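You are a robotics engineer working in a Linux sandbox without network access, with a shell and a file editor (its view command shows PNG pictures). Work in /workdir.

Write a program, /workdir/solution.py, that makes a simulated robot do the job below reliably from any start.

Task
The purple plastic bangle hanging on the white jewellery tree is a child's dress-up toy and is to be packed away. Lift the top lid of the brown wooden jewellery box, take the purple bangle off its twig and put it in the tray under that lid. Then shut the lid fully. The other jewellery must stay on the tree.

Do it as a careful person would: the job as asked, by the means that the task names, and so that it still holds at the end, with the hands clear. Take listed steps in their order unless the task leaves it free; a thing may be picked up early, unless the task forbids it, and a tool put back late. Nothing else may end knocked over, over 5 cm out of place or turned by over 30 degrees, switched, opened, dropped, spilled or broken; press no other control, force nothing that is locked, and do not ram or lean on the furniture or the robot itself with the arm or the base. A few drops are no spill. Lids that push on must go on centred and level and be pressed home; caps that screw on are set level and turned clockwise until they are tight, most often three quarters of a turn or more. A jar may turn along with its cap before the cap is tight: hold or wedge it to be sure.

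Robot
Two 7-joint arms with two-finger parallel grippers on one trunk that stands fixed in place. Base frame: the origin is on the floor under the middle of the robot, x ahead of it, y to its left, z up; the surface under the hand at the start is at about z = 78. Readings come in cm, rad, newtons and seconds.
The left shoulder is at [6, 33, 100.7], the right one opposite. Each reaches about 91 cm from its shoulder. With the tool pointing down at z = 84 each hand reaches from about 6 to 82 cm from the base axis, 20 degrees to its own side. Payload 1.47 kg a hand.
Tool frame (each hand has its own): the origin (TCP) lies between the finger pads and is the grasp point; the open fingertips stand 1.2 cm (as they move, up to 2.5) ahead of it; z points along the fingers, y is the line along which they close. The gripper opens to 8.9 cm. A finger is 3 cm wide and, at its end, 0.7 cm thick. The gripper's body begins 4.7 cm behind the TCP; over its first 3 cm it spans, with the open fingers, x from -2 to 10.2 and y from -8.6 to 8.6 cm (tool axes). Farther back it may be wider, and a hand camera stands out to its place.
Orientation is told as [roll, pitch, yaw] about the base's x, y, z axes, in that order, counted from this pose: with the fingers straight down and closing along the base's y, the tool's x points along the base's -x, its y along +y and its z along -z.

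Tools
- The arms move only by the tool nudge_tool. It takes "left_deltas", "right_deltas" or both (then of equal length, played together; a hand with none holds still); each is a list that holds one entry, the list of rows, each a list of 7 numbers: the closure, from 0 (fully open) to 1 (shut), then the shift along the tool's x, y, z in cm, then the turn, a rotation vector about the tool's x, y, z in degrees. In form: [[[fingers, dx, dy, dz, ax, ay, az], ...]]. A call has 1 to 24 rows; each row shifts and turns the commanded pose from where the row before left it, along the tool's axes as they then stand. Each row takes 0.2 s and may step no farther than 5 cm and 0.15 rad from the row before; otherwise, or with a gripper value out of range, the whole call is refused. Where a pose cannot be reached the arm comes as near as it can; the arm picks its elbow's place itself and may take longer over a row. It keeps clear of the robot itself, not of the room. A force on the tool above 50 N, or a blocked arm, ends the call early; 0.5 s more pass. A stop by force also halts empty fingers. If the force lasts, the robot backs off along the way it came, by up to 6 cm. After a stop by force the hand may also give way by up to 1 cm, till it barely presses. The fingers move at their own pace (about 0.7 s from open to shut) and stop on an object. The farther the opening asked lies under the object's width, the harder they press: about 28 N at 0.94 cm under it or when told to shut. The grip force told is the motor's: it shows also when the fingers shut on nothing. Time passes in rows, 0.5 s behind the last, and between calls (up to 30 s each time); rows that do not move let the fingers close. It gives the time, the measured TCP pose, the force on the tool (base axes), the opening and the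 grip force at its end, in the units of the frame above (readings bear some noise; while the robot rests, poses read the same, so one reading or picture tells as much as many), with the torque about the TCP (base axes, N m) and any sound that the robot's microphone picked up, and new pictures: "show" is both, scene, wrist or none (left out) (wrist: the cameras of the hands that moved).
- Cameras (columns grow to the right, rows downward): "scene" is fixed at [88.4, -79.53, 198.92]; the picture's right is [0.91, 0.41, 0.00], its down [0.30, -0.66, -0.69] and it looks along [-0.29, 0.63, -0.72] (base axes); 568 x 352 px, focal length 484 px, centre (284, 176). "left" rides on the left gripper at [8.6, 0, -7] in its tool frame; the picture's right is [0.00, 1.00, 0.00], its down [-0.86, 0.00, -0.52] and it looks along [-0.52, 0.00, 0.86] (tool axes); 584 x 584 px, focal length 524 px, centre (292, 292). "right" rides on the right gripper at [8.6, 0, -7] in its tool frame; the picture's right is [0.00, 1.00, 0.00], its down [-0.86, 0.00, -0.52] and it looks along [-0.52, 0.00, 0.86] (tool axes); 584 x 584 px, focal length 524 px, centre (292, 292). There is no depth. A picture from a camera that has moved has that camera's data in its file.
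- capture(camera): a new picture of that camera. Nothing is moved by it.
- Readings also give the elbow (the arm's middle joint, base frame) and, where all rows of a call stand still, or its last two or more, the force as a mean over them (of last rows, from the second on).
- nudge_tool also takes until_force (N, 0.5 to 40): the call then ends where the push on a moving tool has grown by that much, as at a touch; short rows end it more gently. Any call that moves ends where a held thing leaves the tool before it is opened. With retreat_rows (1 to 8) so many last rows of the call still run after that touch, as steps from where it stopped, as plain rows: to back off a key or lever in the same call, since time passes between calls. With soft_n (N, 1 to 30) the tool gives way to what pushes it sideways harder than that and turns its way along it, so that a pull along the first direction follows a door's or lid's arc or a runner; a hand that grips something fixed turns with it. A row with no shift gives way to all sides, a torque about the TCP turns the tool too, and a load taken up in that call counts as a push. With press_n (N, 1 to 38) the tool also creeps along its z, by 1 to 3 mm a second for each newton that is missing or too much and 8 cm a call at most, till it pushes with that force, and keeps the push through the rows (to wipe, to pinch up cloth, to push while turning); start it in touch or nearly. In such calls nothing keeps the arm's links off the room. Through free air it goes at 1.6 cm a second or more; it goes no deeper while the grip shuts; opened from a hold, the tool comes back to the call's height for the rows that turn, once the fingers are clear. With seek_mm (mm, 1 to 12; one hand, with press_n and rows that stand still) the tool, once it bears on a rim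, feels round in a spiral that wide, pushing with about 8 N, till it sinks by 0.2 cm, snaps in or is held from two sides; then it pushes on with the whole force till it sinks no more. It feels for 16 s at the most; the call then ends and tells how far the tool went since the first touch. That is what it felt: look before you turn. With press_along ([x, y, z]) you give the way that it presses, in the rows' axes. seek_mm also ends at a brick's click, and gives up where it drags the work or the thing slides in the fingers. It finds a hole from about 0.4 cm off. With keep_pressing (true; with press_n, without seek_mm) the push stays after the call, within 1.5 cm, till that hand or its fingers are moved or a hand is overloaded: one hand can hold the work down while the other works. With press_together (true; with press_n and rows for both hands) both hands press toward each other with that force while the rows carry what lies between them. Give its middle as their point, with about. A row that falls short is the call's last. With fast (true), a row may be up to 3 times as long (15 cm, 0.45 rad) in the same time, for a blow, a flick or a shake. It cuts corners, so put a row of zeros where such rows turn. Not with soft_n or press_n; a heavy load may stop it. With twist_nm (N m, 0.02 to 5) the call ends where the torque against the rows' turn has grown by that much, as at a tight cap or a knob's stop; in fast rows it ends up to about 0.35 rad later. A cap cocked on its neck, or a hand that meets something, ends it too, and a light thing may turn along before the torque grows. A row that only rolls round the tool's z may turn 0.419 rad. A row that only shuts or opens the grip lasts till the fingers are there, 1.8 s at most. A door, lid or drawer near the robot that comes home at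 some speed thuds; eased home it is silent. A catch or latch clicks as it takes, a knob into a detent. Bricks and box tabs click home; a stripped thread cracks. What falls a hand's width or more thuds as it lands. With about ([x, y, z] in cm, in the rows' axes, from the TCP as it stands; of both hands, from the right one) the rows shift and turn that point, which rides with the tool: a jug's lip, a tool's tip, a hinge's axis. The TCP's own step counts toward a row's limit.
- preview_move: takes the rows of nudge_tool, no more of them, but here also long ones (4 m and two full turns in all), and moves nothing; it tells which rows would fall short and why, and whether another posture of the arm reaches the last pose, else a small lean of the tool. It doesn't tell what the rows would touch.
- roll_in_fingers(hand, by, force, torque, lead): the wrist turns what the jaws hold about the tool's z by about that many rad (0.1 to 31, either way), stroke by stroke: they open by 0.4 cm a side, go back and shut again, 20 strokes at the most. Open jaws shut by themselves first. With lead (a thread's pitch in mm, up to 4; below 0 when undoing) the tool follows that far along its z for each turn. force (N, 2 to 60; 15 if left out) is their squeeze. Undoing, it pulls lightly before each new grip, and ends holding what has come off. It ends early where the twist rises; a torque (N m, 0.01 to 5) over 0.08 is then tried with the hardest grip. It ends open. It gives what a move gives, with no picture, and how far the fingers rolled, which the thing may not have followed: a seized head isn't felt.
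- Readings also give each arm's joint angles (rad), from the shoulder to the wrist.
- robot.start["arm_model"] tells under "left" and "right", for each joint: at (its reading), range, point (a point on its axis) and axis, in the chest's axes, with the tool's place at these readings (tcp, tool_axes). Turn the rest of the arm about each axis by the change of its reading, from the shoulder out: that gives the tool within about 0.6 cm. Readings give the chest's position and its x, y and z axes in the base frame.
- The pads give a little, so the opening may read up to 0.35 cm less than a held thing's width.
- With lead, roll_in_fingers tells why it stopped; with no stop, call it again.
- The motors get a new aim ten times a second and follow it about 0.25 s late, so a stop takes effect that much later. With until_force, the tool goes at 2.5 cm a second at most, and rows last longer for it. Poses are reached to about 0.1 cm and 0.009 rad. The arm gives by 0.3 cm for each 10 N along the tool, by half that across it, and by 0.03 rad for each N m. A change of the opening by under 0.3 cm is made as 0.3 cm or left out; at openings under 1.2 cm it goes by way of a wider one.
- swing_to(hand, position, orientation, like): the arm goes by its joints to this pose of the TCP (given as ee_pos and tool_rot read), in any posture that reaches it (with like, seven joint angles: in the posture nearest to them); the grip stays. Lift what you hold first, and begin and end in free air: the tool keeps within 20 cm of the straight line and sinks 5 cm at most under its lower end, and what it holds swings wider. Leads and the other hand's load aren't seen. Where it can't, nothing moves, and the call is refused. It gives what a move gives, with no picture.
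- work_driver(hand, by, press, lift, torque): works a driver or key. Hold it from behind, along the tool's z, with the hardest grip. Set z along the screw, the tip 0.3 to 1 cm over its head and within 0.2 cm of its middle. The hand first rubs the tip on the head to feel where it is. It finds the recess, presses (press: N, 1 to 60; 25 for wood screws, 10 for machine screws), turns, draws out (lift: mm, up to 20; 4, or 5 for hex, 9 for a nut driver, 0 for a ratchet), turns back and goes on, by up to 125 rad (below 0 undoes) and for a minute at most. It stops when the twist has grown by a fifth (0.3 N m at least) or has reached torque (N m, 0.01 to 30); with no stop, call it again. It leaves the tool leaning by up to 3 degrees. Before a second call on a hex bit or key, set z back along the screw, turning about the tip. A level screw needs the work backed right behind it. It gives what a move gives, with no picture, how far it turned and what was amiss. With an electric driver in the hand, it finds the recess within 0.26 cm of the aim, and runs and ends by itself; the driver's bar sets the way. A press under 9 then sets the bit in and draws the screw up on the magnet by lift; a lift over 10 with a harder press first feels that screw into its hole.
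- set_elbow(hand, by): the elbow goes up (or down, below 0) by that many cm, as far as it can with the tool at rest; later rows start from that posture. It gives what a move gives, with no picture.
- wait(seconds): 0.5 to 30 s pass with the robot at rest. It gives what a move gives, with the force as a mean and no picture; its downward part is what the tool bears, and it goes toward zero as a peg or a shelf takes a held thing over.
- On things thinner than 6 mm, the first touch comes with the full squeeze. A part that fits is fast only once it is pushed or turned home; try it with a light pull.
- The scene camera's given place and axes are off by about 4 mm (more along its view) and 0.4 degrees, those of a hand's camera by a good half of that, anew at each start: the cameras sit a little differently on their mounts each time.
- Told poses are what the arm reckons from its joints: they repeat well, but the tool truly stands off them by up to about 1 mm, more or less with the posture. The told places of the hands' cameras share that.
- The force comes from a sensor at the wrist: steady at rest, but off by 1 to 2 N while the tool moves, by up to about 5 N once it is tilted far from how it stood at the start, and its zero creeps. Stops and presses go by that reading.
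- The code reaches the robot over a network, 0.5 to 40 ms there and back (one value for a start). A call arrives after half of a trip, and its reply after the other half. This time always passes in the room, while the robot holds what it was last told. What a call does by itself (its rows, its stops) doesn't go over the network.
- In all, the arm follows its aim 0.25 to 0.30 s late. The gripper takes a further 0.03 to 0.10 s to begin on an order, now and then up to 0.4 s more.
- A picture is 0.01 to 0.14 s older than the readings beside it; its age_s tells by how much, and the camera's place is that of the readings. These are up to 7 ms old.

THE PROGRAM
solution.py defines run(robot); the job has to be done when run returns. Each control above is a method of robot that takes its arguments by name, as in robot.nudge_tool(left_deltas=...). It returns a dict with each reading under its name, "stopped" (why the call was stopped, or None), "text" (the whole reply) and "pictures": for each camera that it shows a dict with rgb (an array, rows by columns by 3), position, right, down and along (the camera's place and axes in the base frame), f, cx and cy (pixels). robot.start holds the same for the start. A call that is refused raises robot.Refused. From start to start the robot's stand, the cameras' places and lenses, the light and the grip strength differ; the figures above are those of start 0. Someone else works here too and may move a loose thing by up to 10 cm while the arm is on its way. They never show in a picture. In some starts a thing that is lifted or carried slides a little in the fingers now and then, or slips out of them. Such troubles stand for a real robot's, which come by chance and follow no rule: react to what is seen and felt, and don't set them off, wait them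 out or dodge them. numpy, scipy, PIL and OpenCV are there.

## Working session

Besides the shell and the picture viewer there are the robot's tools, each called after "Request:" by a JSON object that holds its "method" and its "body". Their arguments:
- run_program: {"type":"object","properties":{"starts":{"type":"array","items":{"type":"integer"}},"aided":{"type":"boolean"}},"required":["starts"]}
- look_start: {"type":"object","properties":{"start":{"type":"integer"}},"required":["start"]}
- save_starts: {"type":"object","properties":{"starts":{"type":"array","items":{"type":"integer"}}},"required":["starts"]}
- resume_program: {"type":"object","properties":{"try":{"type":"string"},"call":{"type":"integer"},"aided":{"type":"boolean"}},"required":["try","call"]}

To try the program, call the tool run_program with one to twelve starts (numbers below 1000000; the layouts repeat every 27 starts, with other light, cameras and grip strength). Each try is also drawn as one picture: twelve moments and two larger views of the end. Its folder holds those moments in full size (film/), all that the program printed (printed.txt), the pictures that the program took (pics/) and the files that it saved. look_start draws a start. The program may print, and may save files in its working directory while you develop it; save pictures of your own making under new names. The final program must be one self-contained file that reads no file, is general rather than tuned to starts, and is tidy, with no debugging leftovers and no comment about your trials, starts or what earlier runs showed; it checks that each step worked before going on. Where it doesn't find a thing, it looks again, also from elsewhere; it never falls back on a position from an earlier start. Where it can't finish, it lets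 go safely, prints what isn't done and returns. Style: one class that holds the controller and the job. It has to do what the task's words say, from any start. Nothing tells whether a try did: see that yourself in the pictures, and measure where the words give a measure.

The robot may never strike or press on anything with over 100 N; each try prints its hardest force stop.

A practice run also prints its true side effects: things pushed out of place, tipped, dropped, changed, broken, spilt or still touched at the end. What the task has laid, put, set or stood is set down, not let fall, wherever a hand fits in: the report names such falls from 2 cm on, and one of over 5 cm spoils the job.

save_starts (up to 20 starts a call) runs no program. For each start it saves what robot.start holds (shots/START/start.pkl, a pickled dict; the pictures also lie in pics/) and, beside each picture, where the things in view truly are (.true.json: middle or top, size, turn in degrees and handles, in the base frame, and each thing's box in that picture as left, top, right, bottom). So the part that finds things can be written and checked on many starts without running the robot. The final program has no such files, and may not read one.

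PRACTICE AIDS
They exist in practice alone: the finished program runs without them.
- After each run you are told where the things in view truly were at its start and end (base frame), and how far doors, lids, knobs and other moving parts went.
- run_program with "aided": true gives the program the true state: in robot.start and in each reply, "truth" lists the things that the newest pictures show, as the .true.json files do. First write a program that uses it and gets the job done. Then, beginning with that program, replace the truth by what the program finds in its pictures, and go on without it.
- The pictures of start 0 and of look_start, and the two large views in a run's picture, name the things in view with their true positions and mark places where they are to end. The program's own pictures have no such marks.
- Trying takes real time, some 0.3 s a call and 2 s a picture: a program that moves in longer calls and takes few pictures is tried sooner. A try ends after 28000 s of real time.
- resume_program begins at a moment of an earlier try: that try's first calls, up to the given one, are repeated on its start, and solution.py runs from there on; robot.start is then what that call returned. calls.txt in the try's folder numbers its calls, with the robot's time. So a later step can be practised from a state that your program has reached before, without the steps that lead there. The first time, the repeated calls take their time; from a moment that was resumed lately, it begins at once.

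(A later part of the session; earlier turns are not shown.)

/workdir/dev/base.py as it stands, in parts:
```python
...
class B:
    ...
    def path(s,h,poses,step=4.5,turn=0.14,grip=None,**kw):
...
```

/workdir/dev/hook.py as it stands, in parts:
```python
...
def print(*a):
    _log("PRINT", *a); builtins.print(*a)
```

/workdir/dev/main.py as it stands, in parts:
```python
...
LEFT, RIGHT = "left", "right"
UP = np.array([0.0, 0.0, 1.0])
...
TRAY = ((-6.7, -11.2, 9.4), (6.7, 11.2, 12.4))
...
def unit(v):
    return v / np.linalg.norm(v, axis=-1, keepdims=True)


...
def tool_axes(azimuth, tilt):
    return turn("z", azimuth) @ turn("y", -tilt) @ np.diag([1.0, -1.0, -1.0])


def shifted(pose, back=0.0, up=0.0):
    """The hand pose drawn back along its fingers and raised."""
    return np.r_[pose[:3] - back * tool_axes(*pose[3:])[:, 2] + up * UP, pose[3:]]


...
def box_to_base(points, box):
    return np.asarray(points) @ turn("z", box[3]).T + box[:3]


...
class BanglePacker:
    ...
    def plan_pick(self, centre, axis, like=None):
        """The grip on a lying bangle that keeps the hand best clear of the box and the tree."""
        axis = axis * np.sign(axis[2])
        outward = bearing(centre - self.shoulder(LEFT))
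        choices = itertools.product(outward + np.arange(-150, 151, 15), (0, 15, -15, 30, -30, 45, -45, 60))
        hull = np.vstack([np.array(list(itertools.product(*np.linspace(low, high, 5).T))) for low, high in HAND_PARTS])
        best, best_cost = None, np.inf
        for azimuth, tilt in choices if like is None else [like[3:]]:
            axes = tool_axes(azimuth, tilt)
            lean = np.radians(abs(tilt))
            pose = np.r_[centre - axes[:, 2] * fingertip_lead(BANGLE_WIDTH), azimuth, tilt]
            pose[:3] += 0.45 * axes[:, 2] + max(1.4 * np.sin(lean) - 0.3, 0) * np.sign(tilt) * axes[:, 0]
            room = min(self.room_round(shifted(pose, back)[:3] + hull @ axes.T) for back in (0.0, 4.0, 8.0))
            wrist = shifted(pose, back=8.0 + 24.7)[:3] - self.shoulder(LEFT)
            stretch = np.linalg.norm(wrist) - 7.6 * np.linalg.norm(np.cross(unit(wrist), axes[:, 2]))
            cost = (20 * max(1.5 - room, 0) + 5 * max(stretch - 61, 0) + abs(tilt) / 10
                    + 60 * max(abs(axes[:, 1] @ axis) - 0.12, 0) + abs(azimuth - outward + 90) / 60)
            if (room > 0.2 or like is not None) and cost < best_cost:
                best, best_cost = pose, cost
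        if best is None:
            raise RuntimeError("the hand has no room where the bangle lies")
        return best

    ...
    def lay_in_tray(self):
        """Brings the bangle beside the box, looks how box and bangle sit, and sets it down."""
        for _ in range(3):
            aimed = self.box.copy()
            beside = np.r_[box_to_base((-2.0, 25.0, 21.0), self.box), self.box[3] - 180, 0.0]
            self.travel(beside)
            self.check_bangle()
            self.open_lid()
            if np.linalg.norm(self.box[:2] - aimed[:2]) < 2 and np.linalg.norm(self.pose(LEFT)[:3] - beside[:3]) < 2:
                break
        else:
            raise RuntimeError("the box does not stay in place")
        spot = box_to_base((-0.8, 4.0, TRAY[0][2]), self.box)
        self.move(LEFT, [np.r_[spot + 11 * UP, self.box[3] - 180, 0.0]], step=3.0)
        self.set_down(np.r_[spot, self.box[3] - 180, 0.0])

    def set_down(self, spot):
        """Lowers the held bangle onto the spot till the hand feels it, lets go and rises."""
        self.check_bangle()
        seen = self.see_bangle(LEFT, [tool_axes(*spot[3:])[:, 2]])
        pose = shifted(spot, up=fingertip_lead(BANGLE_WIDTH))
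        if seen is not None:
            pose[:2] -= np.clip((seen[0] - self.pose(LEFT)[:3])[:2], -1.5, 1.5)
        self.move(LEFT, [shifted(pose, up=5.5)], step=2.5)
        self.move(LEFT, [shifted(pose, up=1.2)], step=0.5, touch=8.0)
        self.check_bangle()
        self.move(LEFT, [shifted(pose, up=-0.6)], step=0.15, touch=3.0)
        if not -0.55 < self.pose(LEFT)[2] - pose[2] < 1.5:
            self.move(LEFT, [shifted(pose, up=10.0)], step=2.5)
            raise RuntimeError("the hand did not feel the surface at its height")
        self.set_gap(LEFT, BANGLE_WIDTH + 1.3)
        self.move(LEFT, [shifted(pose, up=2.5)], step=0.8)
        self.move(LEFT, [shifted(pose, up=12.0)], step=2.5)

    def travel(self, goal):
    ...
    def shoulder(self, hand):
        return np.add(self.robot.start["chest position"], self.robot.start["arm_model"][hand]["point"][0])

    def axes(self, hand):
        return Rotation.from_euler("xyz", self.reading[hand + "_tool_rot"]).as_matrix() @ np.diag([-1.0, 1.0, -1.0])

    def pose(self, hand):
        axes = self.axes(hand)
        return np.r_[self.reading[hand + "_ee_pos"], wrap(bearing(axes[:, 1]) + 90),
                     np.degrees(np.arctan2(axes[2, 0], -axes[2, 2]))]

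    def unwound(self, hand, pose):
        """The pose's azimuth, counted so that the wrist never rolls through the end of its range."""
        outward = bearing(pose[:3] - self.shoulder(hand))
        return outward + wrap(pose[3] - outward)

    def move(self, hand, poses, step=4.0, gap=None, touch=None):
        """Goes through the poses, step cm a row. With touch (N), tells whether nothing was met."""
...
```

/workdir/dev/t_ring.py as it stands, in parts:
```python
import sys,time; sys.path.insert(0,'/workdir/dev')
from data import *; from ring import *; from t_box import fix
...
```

```bash
cd /workdir && sed -e 's/| lid/|L/' -e 's/\[56.6, -14.0, 90.4\]//' runs/009_start1/log.txt | cut -c1-300
```

```text
0.0 mount [0.12 0.03 0.06] 0.875
0.0 colours 135 1.0
0.0 colours 135 1.0
0.0 colours 135 1.0
0.0 box [ 48.83 -13.92  77.8   -0.07   0.01] 0.9019607843137255
0.0 mount [-0.25 -0.06  0.19] 0.875
3.8 move left [  36.   27.  112. -110.    0.] err [-0.04 -0.02  0.04 -0.21  0.29] F [-0.1, 0.5, 0.4] gap 8.88 q [ 0.41 -0.57 -0.15  2.11 -0.07  1.59 -1.64]   |L -0.0  B [ 87.4  11.7 109. ] 1 [ -3.45 -53.55   3.13]
9.2 move right [ 38.41 -13.91 116.54  -0.07  35.  ] err [-1.09 -0.16  1.42 19.93 -3.83] F [-0.8, -1.3, 1.3] gap 8.88 q [ 0.06 -0.82  0.33  2.26  0.26  1.12 -0.04]   |L -0.0  B [ 87.4  11.7 109. ] 1 [ -3.5  -53.55   3.05]
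10.4 move right [ 38.41 -13.91 116.54  -0.07  35.  ] err [ 0.05 -0.    0.   -0.2  -0.11] F [-0.7, -1.4, 1.1] gap 8.88 q [-0.11 -0.87  0.53  2.29  0.21  1.06  0.32]   |L -0.0  B [ 87.4  11.7 109. ] 1 [ -3.48 -53.55   3.05]
10.4 colours 135 1.0
10.4 colours 135 1.0
10.4 box [ 49.07 -13.85  78.14  -0.08  -0.1 ] 0.9642857142857143
14.6 move right [ 33.29 -13.83  95.49  -0.08  58.05] err [0.03 0.12 0.03 0.33 0.05] F [-1.1, -1.8, 1.4] gap 5.02 q [ 0.87 -0.84  0.11  3.02 -1.29  0.72  1.91]   |L -0.0  B [ 87.4  11.7 109. ] 1 [ -3.5  -53.55   3.05]
14.6 colours 120 1.0
14.6 box [ 48.95 -13.95  77.87  -0.05   0.2 ] 0.9848484848484849
17.0 move right [ 36.58 -13.94  93.2   -0.05  57.9 ] err [ 0.03 -0.07  0.04 -0.14  0.14] F [-0.9, -2.2, 1.5] gap 5.02 q [ 0.74 -0.63  0.07  2.96 -1.57  0.63  2.1 ]   |L -0.0  B [ 87.4  11.7 109. ] 1 [ -3.48 -53.54   3.05]
19.0 move right [ 38.7  -13.94  91.87  -0.05  57.9 ] err [-0.03 -0.03 -0.09 -0.14  0.14] F [-1.0, -1.7, 1.8] gap 5.02 q [ 0.7  -0.5   0.04  2.9  -1.74  0.61  2.24]   |L -0.0  B [ 87.4  11.7 109. ] 1 [ -3.5  -53.55   3.05]
20.4 grip right 2.2 gap 3.2 F [-0.4, -2.5, 1.6]  |L -0.0  B [ 87.4  11.7 109. ] 1 [ -3.49 -53.54   3.05]
24.9 move right [ 41.81 -13.94 100.8   -0.05  42.18] err [-0.07 -0.03  0.03 -0.01 -0.18] F [-2.1, -4.9, 0.7] gap 3.2 q [ 0.84 -0.62 -0.2   2.69 -0.96  0.66  1.3 ]   |L 32.7  B [ 87.4  11.7 109. ] 1 [ -3.51 -53.54   3.05]
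29.3 move right [ 49.13 -13.95 106.85  -0.05  26.46] err [ 0.06 -0.05  0.06  0.25  0.13] F [-0.8, -5.4, 0.2] gap 3.2 q [ 0.99 -0.36 -0.43  2.22 -0.5   0.9   0.8 ]   |L 65.7  B [ 87.4  11.7 109. ] 1 [ -3.51 -53.54   3.05]
33.8 move right [ 58.52 -13.96 108.23  -0.05  10.73] err [-0.02  0.02  0.04  0.15  0.09] F [-0.4, -3.5, -0.2] gap 3.2 q [ 0.93  0.15 -0.6   1.6   0.03  1.23  0.33]   |L 97.7 [56.7, -13.9, 90.4] B [ 87.4  11.7 109. ] 1 [ -3.5  -53.55   3.05]
35.2 grip right 5.0 gap 4.95 F [-0.4, -1.0, 0.4]  |L 98.0 [56.7, -13.9, 90.4] B [ 87.4  11.7 109. ] 1 [ -3.5  -53.55   3.05]
36.6 move right [ 57.22 -13.81 114.54   0.09  10.83] err [ 0.02  0.06 -0.01  0.    0.  ] F [-0.4, -0.5, 0.3] gap 4.95 q [ 0.92  0.14 -0.59  1.43  0.02  1.41  0.34]   |L 98.0 [56.7, -13.9, 90.4] B [ 87.4  11.7 109. ] 1 [ -3.48 -53.54   3.05]
40.7 move right [  45.2   -35.32  119.96 -105.05  -28.  ] err [ 0.02 -0.02  0.11 -0.15 -0.08] F [0.1, -0.8, 0.4] gap 8.88 q [ 0.68 -0.4  -0.78  1.73  0.2   1.61  1.79]   |L 98.0 [56.7, -13.9, 90.4] B [ 87.4  11.7 109. ] 1 [ -3.49 -53.54   3.05]
40.7 colours 126 1.0
40.7 colours 126 1.0
40.7 colours 126 1.0
40.7 box [ 49.17 -13.85  77.87  -0.13  97.92] 0.8648648648648649
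42.1 grip left 8.88 gap 8.88 F [0.1, 0.0, 0.0]  |L 98.0 [56.7, -13.9, 90.4] B [ 87.4  11.7 109. ] 1 [ -3.49 -53.55   3.05]
46.6 move left [ 50.  28. 112. -20.  92.] err [ 0.07  0.02  0.1   0.43 -0.02] F [-4.3, -3.3, 0.3] gap 8.88 q [ 0.27 -0.7  -0.24  2.71  2.6   0.51 -2.81]   |L 98.0 [56.7, -13.9, 90.4] B [ 87.4  11.7 109. ] 1 [-4.49  2.89 40.51]
46.6 ring (array([ 87.66,  11.58, 109.13]), array([-0.92,  0.39,  0.  ])) 0.9048375
47.9 move left [ 50.07  28.02 112.1  -23.12  80.  ] err [-0.06  0.05 -0.05 -0.3  -0.13] F [-3.2, -3.1, 0.0] gap 8.88 q [ 0.39 -0.7  -0.26  2.61  2.2   0.23 -2.42]   |L 98.0 [56.7, -13.9, 90.4] B [ 87.4  11.7 109. ] 1 [ 4.18  0.17 40.72]
50.5 move left [ 73.13  17.79 109.13 -23.12  90.  ] err [ 0.07  0.   -0.01 -0.29  0.01] F [-4.2, -2.8, -0.3] gap 8.88 q [ 0.26  0.21 -0.09  1.94  2.73  0.62 -2.78]   |L 98.0 [56.7, -13.9, 90.4] B [ 87.4  11.7 109. ] 1 [-0.12 -0.05 15.45]
50.5 ring (array([ 87.41,  11.61, 108.92]), array([-0.92,  0.4 ,  0.  ])) 1.0
52.0 move left [ 80.25  14.7  108.92 -23.27  90.  ] err [-0.02 -0.01  0.07  0.33  0.39] F [-4.3, -2.8, -0.4] gap 8.88 q [ 0.29  0.46 -0.09  1.59  2.75  0.52 -2.76]   |L 98.0 [56.7, -13.9, 90.4] B [ 87.4  11.7 109. ] 1 [-0.04 -0.04  7.77]
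52.0 ring (array([ 87.3 ,  11.71, 109.06]), array([ 0.92, -0.4 ,  0.04])) 0.99
55.8 move left [ 86.57  12.03 109.06 -23.46  90.  ] err [-0.02 -0.04 -0.1  -0.07 -0.38] F [-4.3, -3.3, 0.1] gap 8.88 q [ 0.3   0.73 -0.08  1.17  2.64  0.36 -2.62]   |L 98.0 [56.7, -13.9, 90.4] B [ 87.4  11.7 109. ] 1 [ 0.05 -0.07  0.89]
57.0 grip left 6.029999999999999 gap 7.13 F [-4.2, -3.4, 0.4]  |L 98.0 [56.7, -13.9, 90.4] B [ 87.4  11.6 109. ] 1 [0.04 0.02 0.93]
60.8 move left [ 81.06  14.42 111.36 -23.46  90.  ] err [-0.03  0.1   0.07  0.16 -0.01] F [-4.0, -3.4, 0.1] gap 7.13 q [ 0.3   0.47 -0.1   1.51  2.68  0.46 -2.68]   |L 98.0 [56.7, -13.9, 90.4] B [ 81.9  14.1 111.5] 1 [0.07 0.04 0.97]
62.3 move left [ 73.73  17.6  110.06 -23.46  90.  ] err [ 0.03 -0.   -0.04  0.16 -0.01] F [-4.4, -3.0, -0.3] gap 7.13 q [ 0.3   0.22 -0.13  1.9   2.72  0.6  -2.75]   |L 98.0 [56.7, -13.9, 90.4] B [ 74.7  17.2 110.1] 1 [ 0.08 -0.    1.02]
67.8 move left [  47.22   11.15   98.87 -180.13    0.  ] err [ 2.04  0.66  0.71 11.54  6.47] F [-0.1, 0.3, 0.0] gap 7.13 q [ 0.42  0.09  0.    1.83  0.07  1.31 -2.54]   |L 98.0 [56.7, -13.9, 90.4] B [49.1 11.8 98.6] 82 [0.05 0.02 0.99]
68.8 move left [  47.22   11.15   98.87 -180.13    0.  ] err [-0.    0.11 -0.18 -0.45 -0.29] F [-0.6, 0.3, 0.3] gap 7.13 q [ 0.45 -0.03  0.03  2.02  0.    1.15 -2.67]   |L 98.0 [56.7, -13.9, 90.4] B [47.2 11.3 97.7] 89 [0.03 0.04 0.99]
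69.5 move right [  45.39  -35.22  119.96 -105.13  -28.  ] err [-0.01 -0.07 -0.01  0.11 -0.08] F [0.0, -0.8, 0.0] gap 8.88 q [ 0.68 -0.4  -0.77  1.73  0.2   1.6   1.78]   |L 98.0 [56.7, -13.9, 90.4] B [47.2 11.3 97.8] 89 [0.07 0.05 0.94]
69.5 colours 126 1.0
69.5 colours 126 1.0
69.5 box [ 49.14 -13.82  77.88  -0.11  98.01] 0.8701298701298701
72.1 move left [  48.35   -9.82   98.28 -180.11    0.  ] err [ 0.    0.07 -0.06  0.11  0.06] F [0.1, -0.3, 0.1] gap 7.13 q [ 0.7   0.46  0.12  1.38 -0.06  1.31 -2.32]   |L 98.0 [56.7, -13.9, 90.4] B [48.3 -9.7 97.2] 89 [0.05 0.04 1.02]
72.1 ring (array([48.33, -9.77, 97.15]), array([-0.04,  0.  , -1.  ])) 0.923875
73.2 move left [  48.36   -9.8    94.58 -180.11    0.  ] err [-0.03  0.    0.01  0.11  0.23] F [-0.3, 0.5, 0.6] gap 7.13 q [ 0.69  0.47  0.13  1.48 -0.06  1.2  -2.32]   |L 98.0 [56.7, -13.9, 90.4] B [48.3 -9.8 93.6] 88 [0.03 0.   0.99]
75.6 move left [  48.36   -9.8    90.28 -180.11    0.  ] err [ 0.01  0.01 -0.08  0.11 -0.11] F [-0.1, 0.1, 0.6] gap 7.13 q [ 0.69  0.5   0.13  1.56 -0.07  1.08 -2.31]   |L 98.0 [56.7, -13.9, 90.4] B [48.3 -9.8 89.2] 89 [ 0.07 -0.01  1.  ]
78.0 move left [  48.36   -9.8    88.48 -180.11    0.  ] err [ 0.04 -0.04  0.8  -0.4  -0.29] F [-0.4, 0.6, 0.8] gap 7.13 q [ 0.69  0.52  0.13  1.56 -0.08  1.07 -2.31] stopped in row 9 (left hand): the force on the tool changed by as much  |L 98.0 [56.7, -13.9, 90.4] B [48.3 -9.8 88.3] 89 [0.11 0.03 
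79.2 grip left 8.43 gap 8.45 F [-0.5, 0.4, 0.3]  |L 98.0 [56.7, -13.9, 90.4] B [48.3 -9.8 88. ] 90 [0.11 0.03 1.28]
80.4 move left [  48.36   -9.8    91.58 -180.11    0.  ] err [-0.04  0.1   0.03  0.11 -0.11] F [0.0, 0.3, 0.2] gap 8.45 q [ 0.68  0.48  0.14  1.54 -0.07  1.12 -2.31]   |L 98.0 [56.7, -13.9, 90.4] B [48.3 -9.8 88. ] 90 [ 0.03 -0.09  3.61]
81.8 move left [  48.36   -9.8   101.08 -180.11    0.  ] err [ 0.02 -0.09 -0.01  0.11  0.11] F [-0.1, 0.1, 0.0] gap 8.45 q [ 0.68  0.46  0.15  1.3  -0.07  1.39 -2.31]   |L 98.0 [56.7, -13.9, 90.4] B [48.3 -9.8 88. ] 90 [ 0.05  0.02 13.07]
84.8 move left [  36.   27.  112. -110.    0.] err [ 0.11  0.02 -0.14  0.01  0.46] F [-0.1, -0.1, -0.1] gap 8.45 q [ 0.36 -0.56 -0.12  2.11 -0.05  1.59 -1.66]   |L 98.0 [56.7, -13.9, 90.4] B [48.3 -9.8 88. ] 90 [ 30.24 -24.11  24.03]
85.6 move right [  45.37  -35.19  119.97 -105.11  -28.  ] err [ 0.03  0.03  0.   -0.02 -0.08] F [0.1, -0.5, 0.3] gap 8.88 q [ 0.68 -0.4  -0.77  1.74  0.2   1.6   1.78]   |L 98.0 [56.7, -13.9, 90.4] B [48.3 -9.8 88. ] 90 [ 30.26 -24.16  24.09]
85.6 colours 126 0.9285714285714286
85.6 colours 126 0.9285714285714286
85.6 box [ 49.12 -13.86  77.87  -0.12  97.97] 0.8701298701298701
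85.6 ring (array([48.47, -9.18, 87.56]), array([-0.  , -0.01,  1.  ])) 0.9975
87.0 move right [  45.35  -35.23  119.96 -105.12  -28.  ] err [-0.08 -0.03 -0.02  0.08 -0.08] F [-0.2, -0.8, -0.1] gap 8.88 q [ 0.68 -0.4  -0.77  1.73  0.21  1.61  1.78]   |L 98.0 [56.7, -13.9, 90.4] B [48.3 -9.8 88. ] 90 [ 30.26 -24.16  24.08]
87.0 colours 126 0.9206349206349206
87.0 colours 126 0.9206349206349206
87.0 box [ 49.14 -13.82  77.87  -0.11  98.01] 0.8766233766233766
91.1 move right [ 58.02 -13.84 114.57  -0.11  10.  ] err [ 0.02  0.05 -0.07  0.3   0.03] F [-0.3, -1.1, 0.1] gap 4.95 q [ 0.92  0.2  -0.63  1.37  0.06  1.44  0.3 ]   |L 98.0 [56.7, -13.9, 90.4] B [48.3 -9.8 88. ] 90 [ 30.25 -24.15  24.08]
91.1 colours 111 0.972972972972973
91.1 box [ 49.06 -13.75  77.84   0.19  97.92] 0.816
92.5 move right [ 58.62 -13.72 110.6    0.19  10.04] err [ 0.02 -0.04  0.07 -0.21 -0.01] F [-0.2, -0.4, 0.4] gap 4.95 q [ 0.98  0.2  -0.69  1.5   0.07  1.33  0.3 ]   |L 98.0 [56.7, -13.9, 90.4] B [48.3 -9.8 88. ] 90 [ 30.26 -24.16  24.08]
94.5 move right [ 59.05 -13.72 108.14   0.19  10.04] err [-0.    0.04 -0.07 -0.23 -0.01] F [-0.5, -1.1, 0.3] gap 4.95 q [ 0.98  0.2  -0.68  1.56  0.08  1.25  0.3 ]   |L 98.0 [56.7, -13.9, 90.4] B [48.3 -9.8 88. ] 90 [ 30.26 -24.16  24.08]
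95.8 grip right 2.2 gap 3.2 F [-0.3, -3.0, 1.3]  |L 97.8 [56.8, -13.8, 90.4] B [48.4 -9.7 88. ] 90 [ 30.12 -24.21  24.08]
100.1 move right [ 49.76 -13.75 107.03   0.19  25.54] err [-0.01 -0.11 -0.17 -0.05 -0.15] F [-0.4, -5.8, 0.5] gap 3.2 q [ 1.07 -0.35 -0.51  2.18 -0.5   0.93  0.79]   |L 65.2 [56.7, -13.8, 90.5] B [48.4 -9.7 88. ] 90 [ 30.1  -24.18  24.09]
104.5 move right [ 42.34 -13.77 101.33   0.19  41.03] err [-0.01  0.14 -0.03  0.11  0.28] F [1.0, -2.6, 1.1] gap 3.2 q [ 0.9  -0.61 -0.26  2.65 -0.96  0.69  1.29]   |L 33.9 [56.5, -13.5, 90.4] B [48.1 -9.5 88. ] 90 [ 30.03 -23.83  24.08]
108.8 move right [ 38.88 -13.79  92.66   0.19  56.53] err [0.06 0.07 0.22 0.22 0.08] F [2.3, -0.5, 1.7] gap 3.2 q [ 0.72 -0.53 -0.01  2.89 -1.69  0.58  2.15]   |L 2.4 [56.4, -13.5, 90.4] B [48.1 -9.5 88. ] 90 [ 30.04 -23.83  24.08]
111.7 move right [ 38.78 -13.79  91.18   0.19  58.98] err [ 0.03  0.04  1.    0.14 -0.88] F [0.0, 0.7, 1.6] gap 3.2 q [ 0.72 -0.51  0.01  2.9  -1.74  0.61  2.23] stopped in row 11 (right hand): the force on the tool changed by as mu  |L 0.0 [56.4, -13.5, 90.4] B [48.  -9.5 88. ] 90 [ 30.07 -23.74  2
112.9 grip right 5.0 gap 4.95 F [-1.4, -2.1, 1.6]  |L -0.0 [56.4, -13.5, 90.4] B [48.  -9.5 88. ] 90 [ 30.06 -23.74  24.08]
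114.3 move right [ 33.31 -13.86  95.68   0.38  57.41] err [-0.06 -0.    0.01  0.01  0.12] F [-0.9, -1.8, 1.7] gap 4.95 q [ 0.86 -0.86  0.1   3.03 -1.27  0.72  1.87]   |L -0.0 [56.4, -13.5, 90.4] B [48.  -9.5 88. ] 90 [ 30.06 -23.74  24.08]
114.3 colours 120 1.0
114.3 colours 120 1.0
114.3 box [ 48.77 -13.49  77.83   0.53   0.21] 0.9705882352941176
116.5 move right [ 33.25 -13.86 113.     0.39  40.  ] err [-0.03 -0.02 -0.05  0.14  0.11] F [-0.9, -1.8, 0.9] gap 4.95 q [ 1.08 -0.89 -0.07  2.49 -0.69  1.21  1.16]   |L -0.0 [56.4, -13.5, 90.4] B [48.  -9.5 88. ] 90 [ 30.07 -23.74  24.08]
PRINT Done: the bangle lies in the tray and the lid is shut.
```

View /workdir/runs/009_start1/film.png

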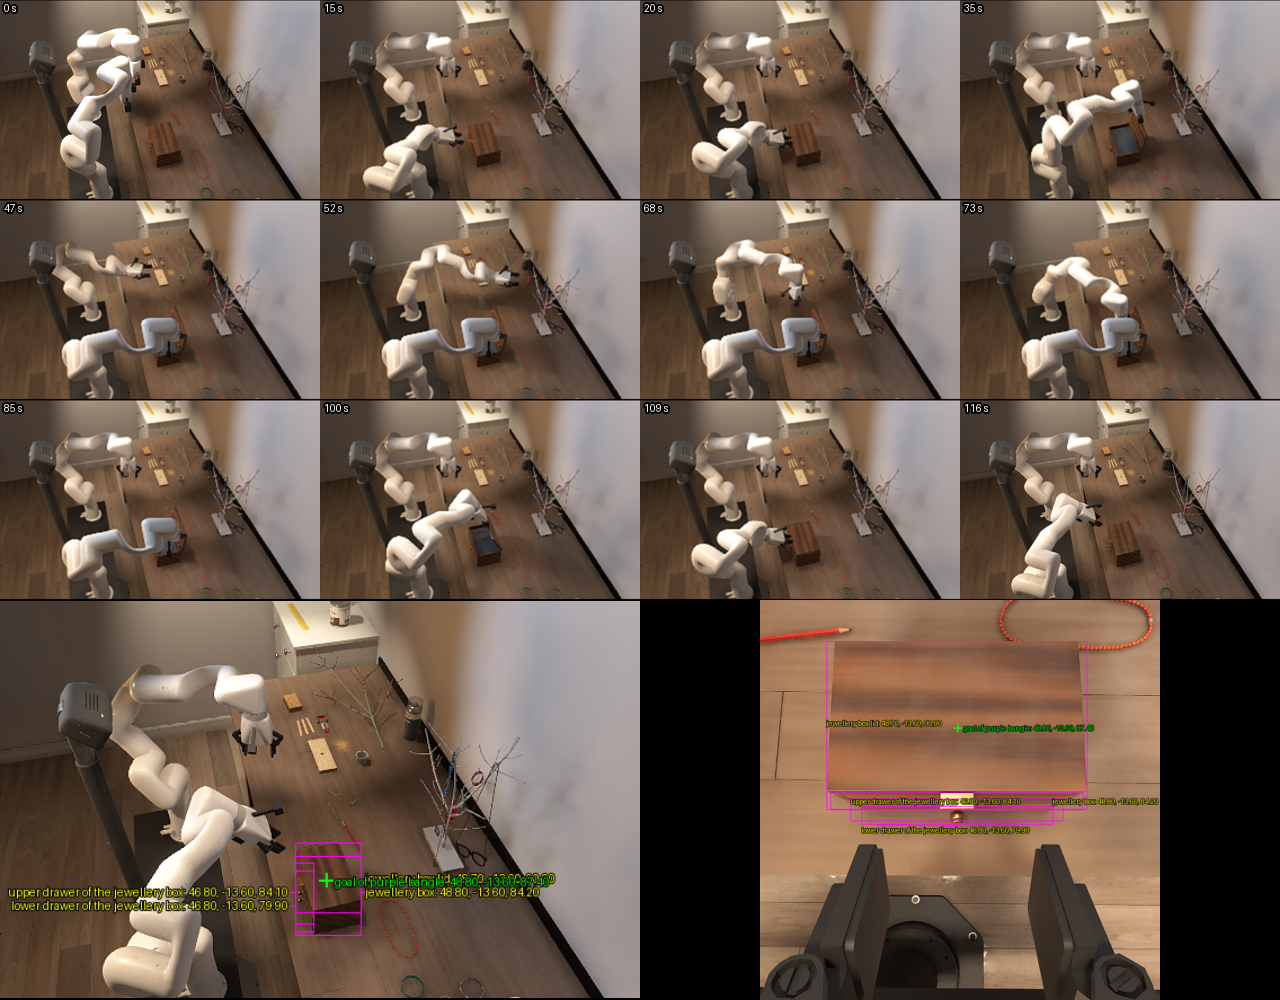

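```bash
cd /workdir && python3 - <<'E'
import sys; sys.path.insert(0,'dev')
import numpy as np, main as M
# wrist stretch measure for known reachable / unreachable poses
sh=np.array([6,33,100.7])
def stretch(p):
    p=np.array(p,float); ax=M.tool_axes(*p[3:]); w=M.shifted(p,back=24.7)[:3]-sh
    return np.linalg.norm(w), np.linalg.norm(w)-7.6*np.linalg.norm(np.cross(M.unit(w),ax[:,2]))
for p in [(48.3,-9.8,101,180,0),(48.2,-14,101,180,0),(48.2,-14,110,180,0),(86.6,12,109,-23,90),(55,-17,99,180,0),(55,-17,99,180,-20)]:
    print(p,np.round(stretch(p),1))
E
cat dev/kin.py | head -60
```

```text
(48.3, -9.8, 101, 180, 0) [65.2 58.1]
(48.2, -14, 101, 180, 0) [67.9 60.9]
(48.2, -14, 110, 180, 0) [71.7 65. ]
(86.6, 12, 109, -23, 90) [59.5 57.7]
(55, -17, 99, 180, 0) [73.7 66.5]
(55, -17, 99, 180, -20) [67.9 60.3]
import numpy as np, pickle
from scipy.spatial.transform import Rotation as Rot
from scipy.optimize import least_squares
R0=np.diag([-1.,1,-1])
def rpy2R(r): return Rot.from_euler('xyz',r).as_matrix()@R0
def R2rpy(R): return Rot.from_matrix(R@R0).as_euler('xyz')
def frame(z,y):
    z=np.array(z,float); z/=np.linalg.norm(z); y=np.array(y,float); y-=z*(y@z); y/=np.linalg.norm(y)
    return np.column_stack([np.cross(y,z),y,z])
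class Arm:
    def __init__(s,st,h):
        m=st['arm_model'][h]; s.at=np.array(m['at']); s.rng=np.array(m['range']); c=np.array(st['chest position'])
        s.p=np.array(m['point'])+c; s.a=np.array(m['axis']); s.a/=np.linalg.norm(s.a,axis=1)[:,None]
        s.tcp=np.array(m['tcp'])+c; s.R=np.array(m['tool_axes']).T
    def fk(s,q,full=False):
        R=np.eye(3); t=np.zeros(3); P=[];A=[]
        for i in range(7):
            P.append(R@s.p[i]+t); A.append(R@s.a[i])
            Ri=Rot.from_rotvec(s.a[i]*(q[i]-s.at[i])).as_matrix()
            t=t+R@(s.p[i]-Ri@s.p[i]); R=R@Ri
        if full: return R@s.tcp+t,R@s.R,np.array(P),np.array(A)
        return R@s.tcp+t,R@s.R
    def ik(s,p,R,q0,it=60):
        q=np.array(q0,float)
        for _ in range(it):
            pp,RR,P,A=s.fk(q,True)
            e=np.r_[p-pp,20*Rot.from_matrix(R@RR.T).as_rotvec()]
            if np.linalg.norm(e)<1e-2: break
            J=np.vstack([np.cross(A,pp-P).T,20*A.T])
            dq=J.T@np.linalg.solve(J@J.T+1.0*np.eye(6),e)
            m=np.abs(dq).max()
            if m>0.3: dq*=0.3/m
            q=np.clip(q+dq,s.rng[:,0],s.rng[:,1])
        return q,np.linalg.norm(e)
def start(s): return pickle.load(open(f'/workdir/shots/{s}/start.pkl','rb'))
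if __name__=='__main__':
    np.set_printoptions(precision=2,suppress=True,linewidth=160)
    st=start(0)
    for h in ('left','right'):
        a=Arm(st,h)
        for s in (1,2,4,7):
            t=start(s); p,R=a.fk(t[h+'_joint angles']); print(h,p,t[h+'_ee_pos'],t[h+'_joint angles'])
```

```bash
cd /workdir && cat > dev/ed.py <<'E'
class Ed:
    def __init__(s,p='/workdir/dev/main.py'): s.p=p; s.s=open(p).read()
    def rep(s,a,b):
        assert s.s.count(a)==1,(s.s.count(a),a)
        s.s=s.s.replace(a,b)
    def between(s,a,b,new):
        assert s.s.count(a)==1,(s.s.count(a),a)
        i=s.s.index(a); j=s.s.index(b,i); s.s=s.s[:i]+new+s.s[j:]
    def save(s):
        compile(s.s,s.p,'exec'); open(s.p,'w').write(s.s)
        open('/workdir/solution.py','w').write(s.s+open('/workdir/dev/hook.py').read())
E
python3 - <<'E'
import sys; sys.path.insert(0,'/workdir/dev')
from ed import Ed
e=Ed()
e.rep('''            wrist = shifted(pose, back=8.0 + 24.7)[:3] - self.shoulder(LEFT)
            stretch = np.linalg.norm(wrist) - 7.6 * np.linalg.norm(np.cross(unit(wrist), axes[:, 2]))
            cost = (20 * max(1.5 - room, 0) + 5 * max(stretch - 61, 0) + abs(tilt) / 10
''','''            cost = (20 * max(1.5 - room, 0) + 5 * self.overreach(LEFT, shifted(pose, back=8.0)) + abs(tilt) / 10
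''')
e.rep('''        spot = box_to_base((-0.8, 4.0, TRAY[0][2]), self.box)
        self.move(LEFT, [np.r_[spot + 11 * UP, self.box[3] - 180, 0.0]], step=3.0)
        self.set_down(np.r_[spot, self.box[3] - 180, 0.0])
''','''        spots = [np.r_[box_to_base((-0.8, y, TRAY[0][2]), self.box), self.box[3] - 180, 0.0] for y in range(6)]
        spot = min(spots, key=lambda spot: self.overreach(LEFT, shifted(spot, up=11.0)))
        self.move(LEFT, [shifted(spot, up=11.0)], step=3.0)
        self.set_down(spot)
''')
e.rep('''        self.move(LEFT, [shifted(pose, up=12.0)], step=2.5)
''','''        self.move(LEFT, [shifted(pose, up=9.5)], step=2.5)
''')
e.rep('''    def unwound(self, hand, pose):''','''    def overreach(self, hand, pose):
        """By how much the pose lies beyond the arm's easy reach."""
        wrist = shifted(pose, back=24.7)[:3] - self.shoulder(hand)
        bend = np.linalg.norm(np.cross(unit(wrist), tool_axes(*pose[3:])[:, 2]))
        return max(np.linalg.norm(wrist) - 7.6 * bend - 61.0, 0.0)

    def unwound(self, hand, pose):''')
e.save()
E
```

```text
(no output)
```

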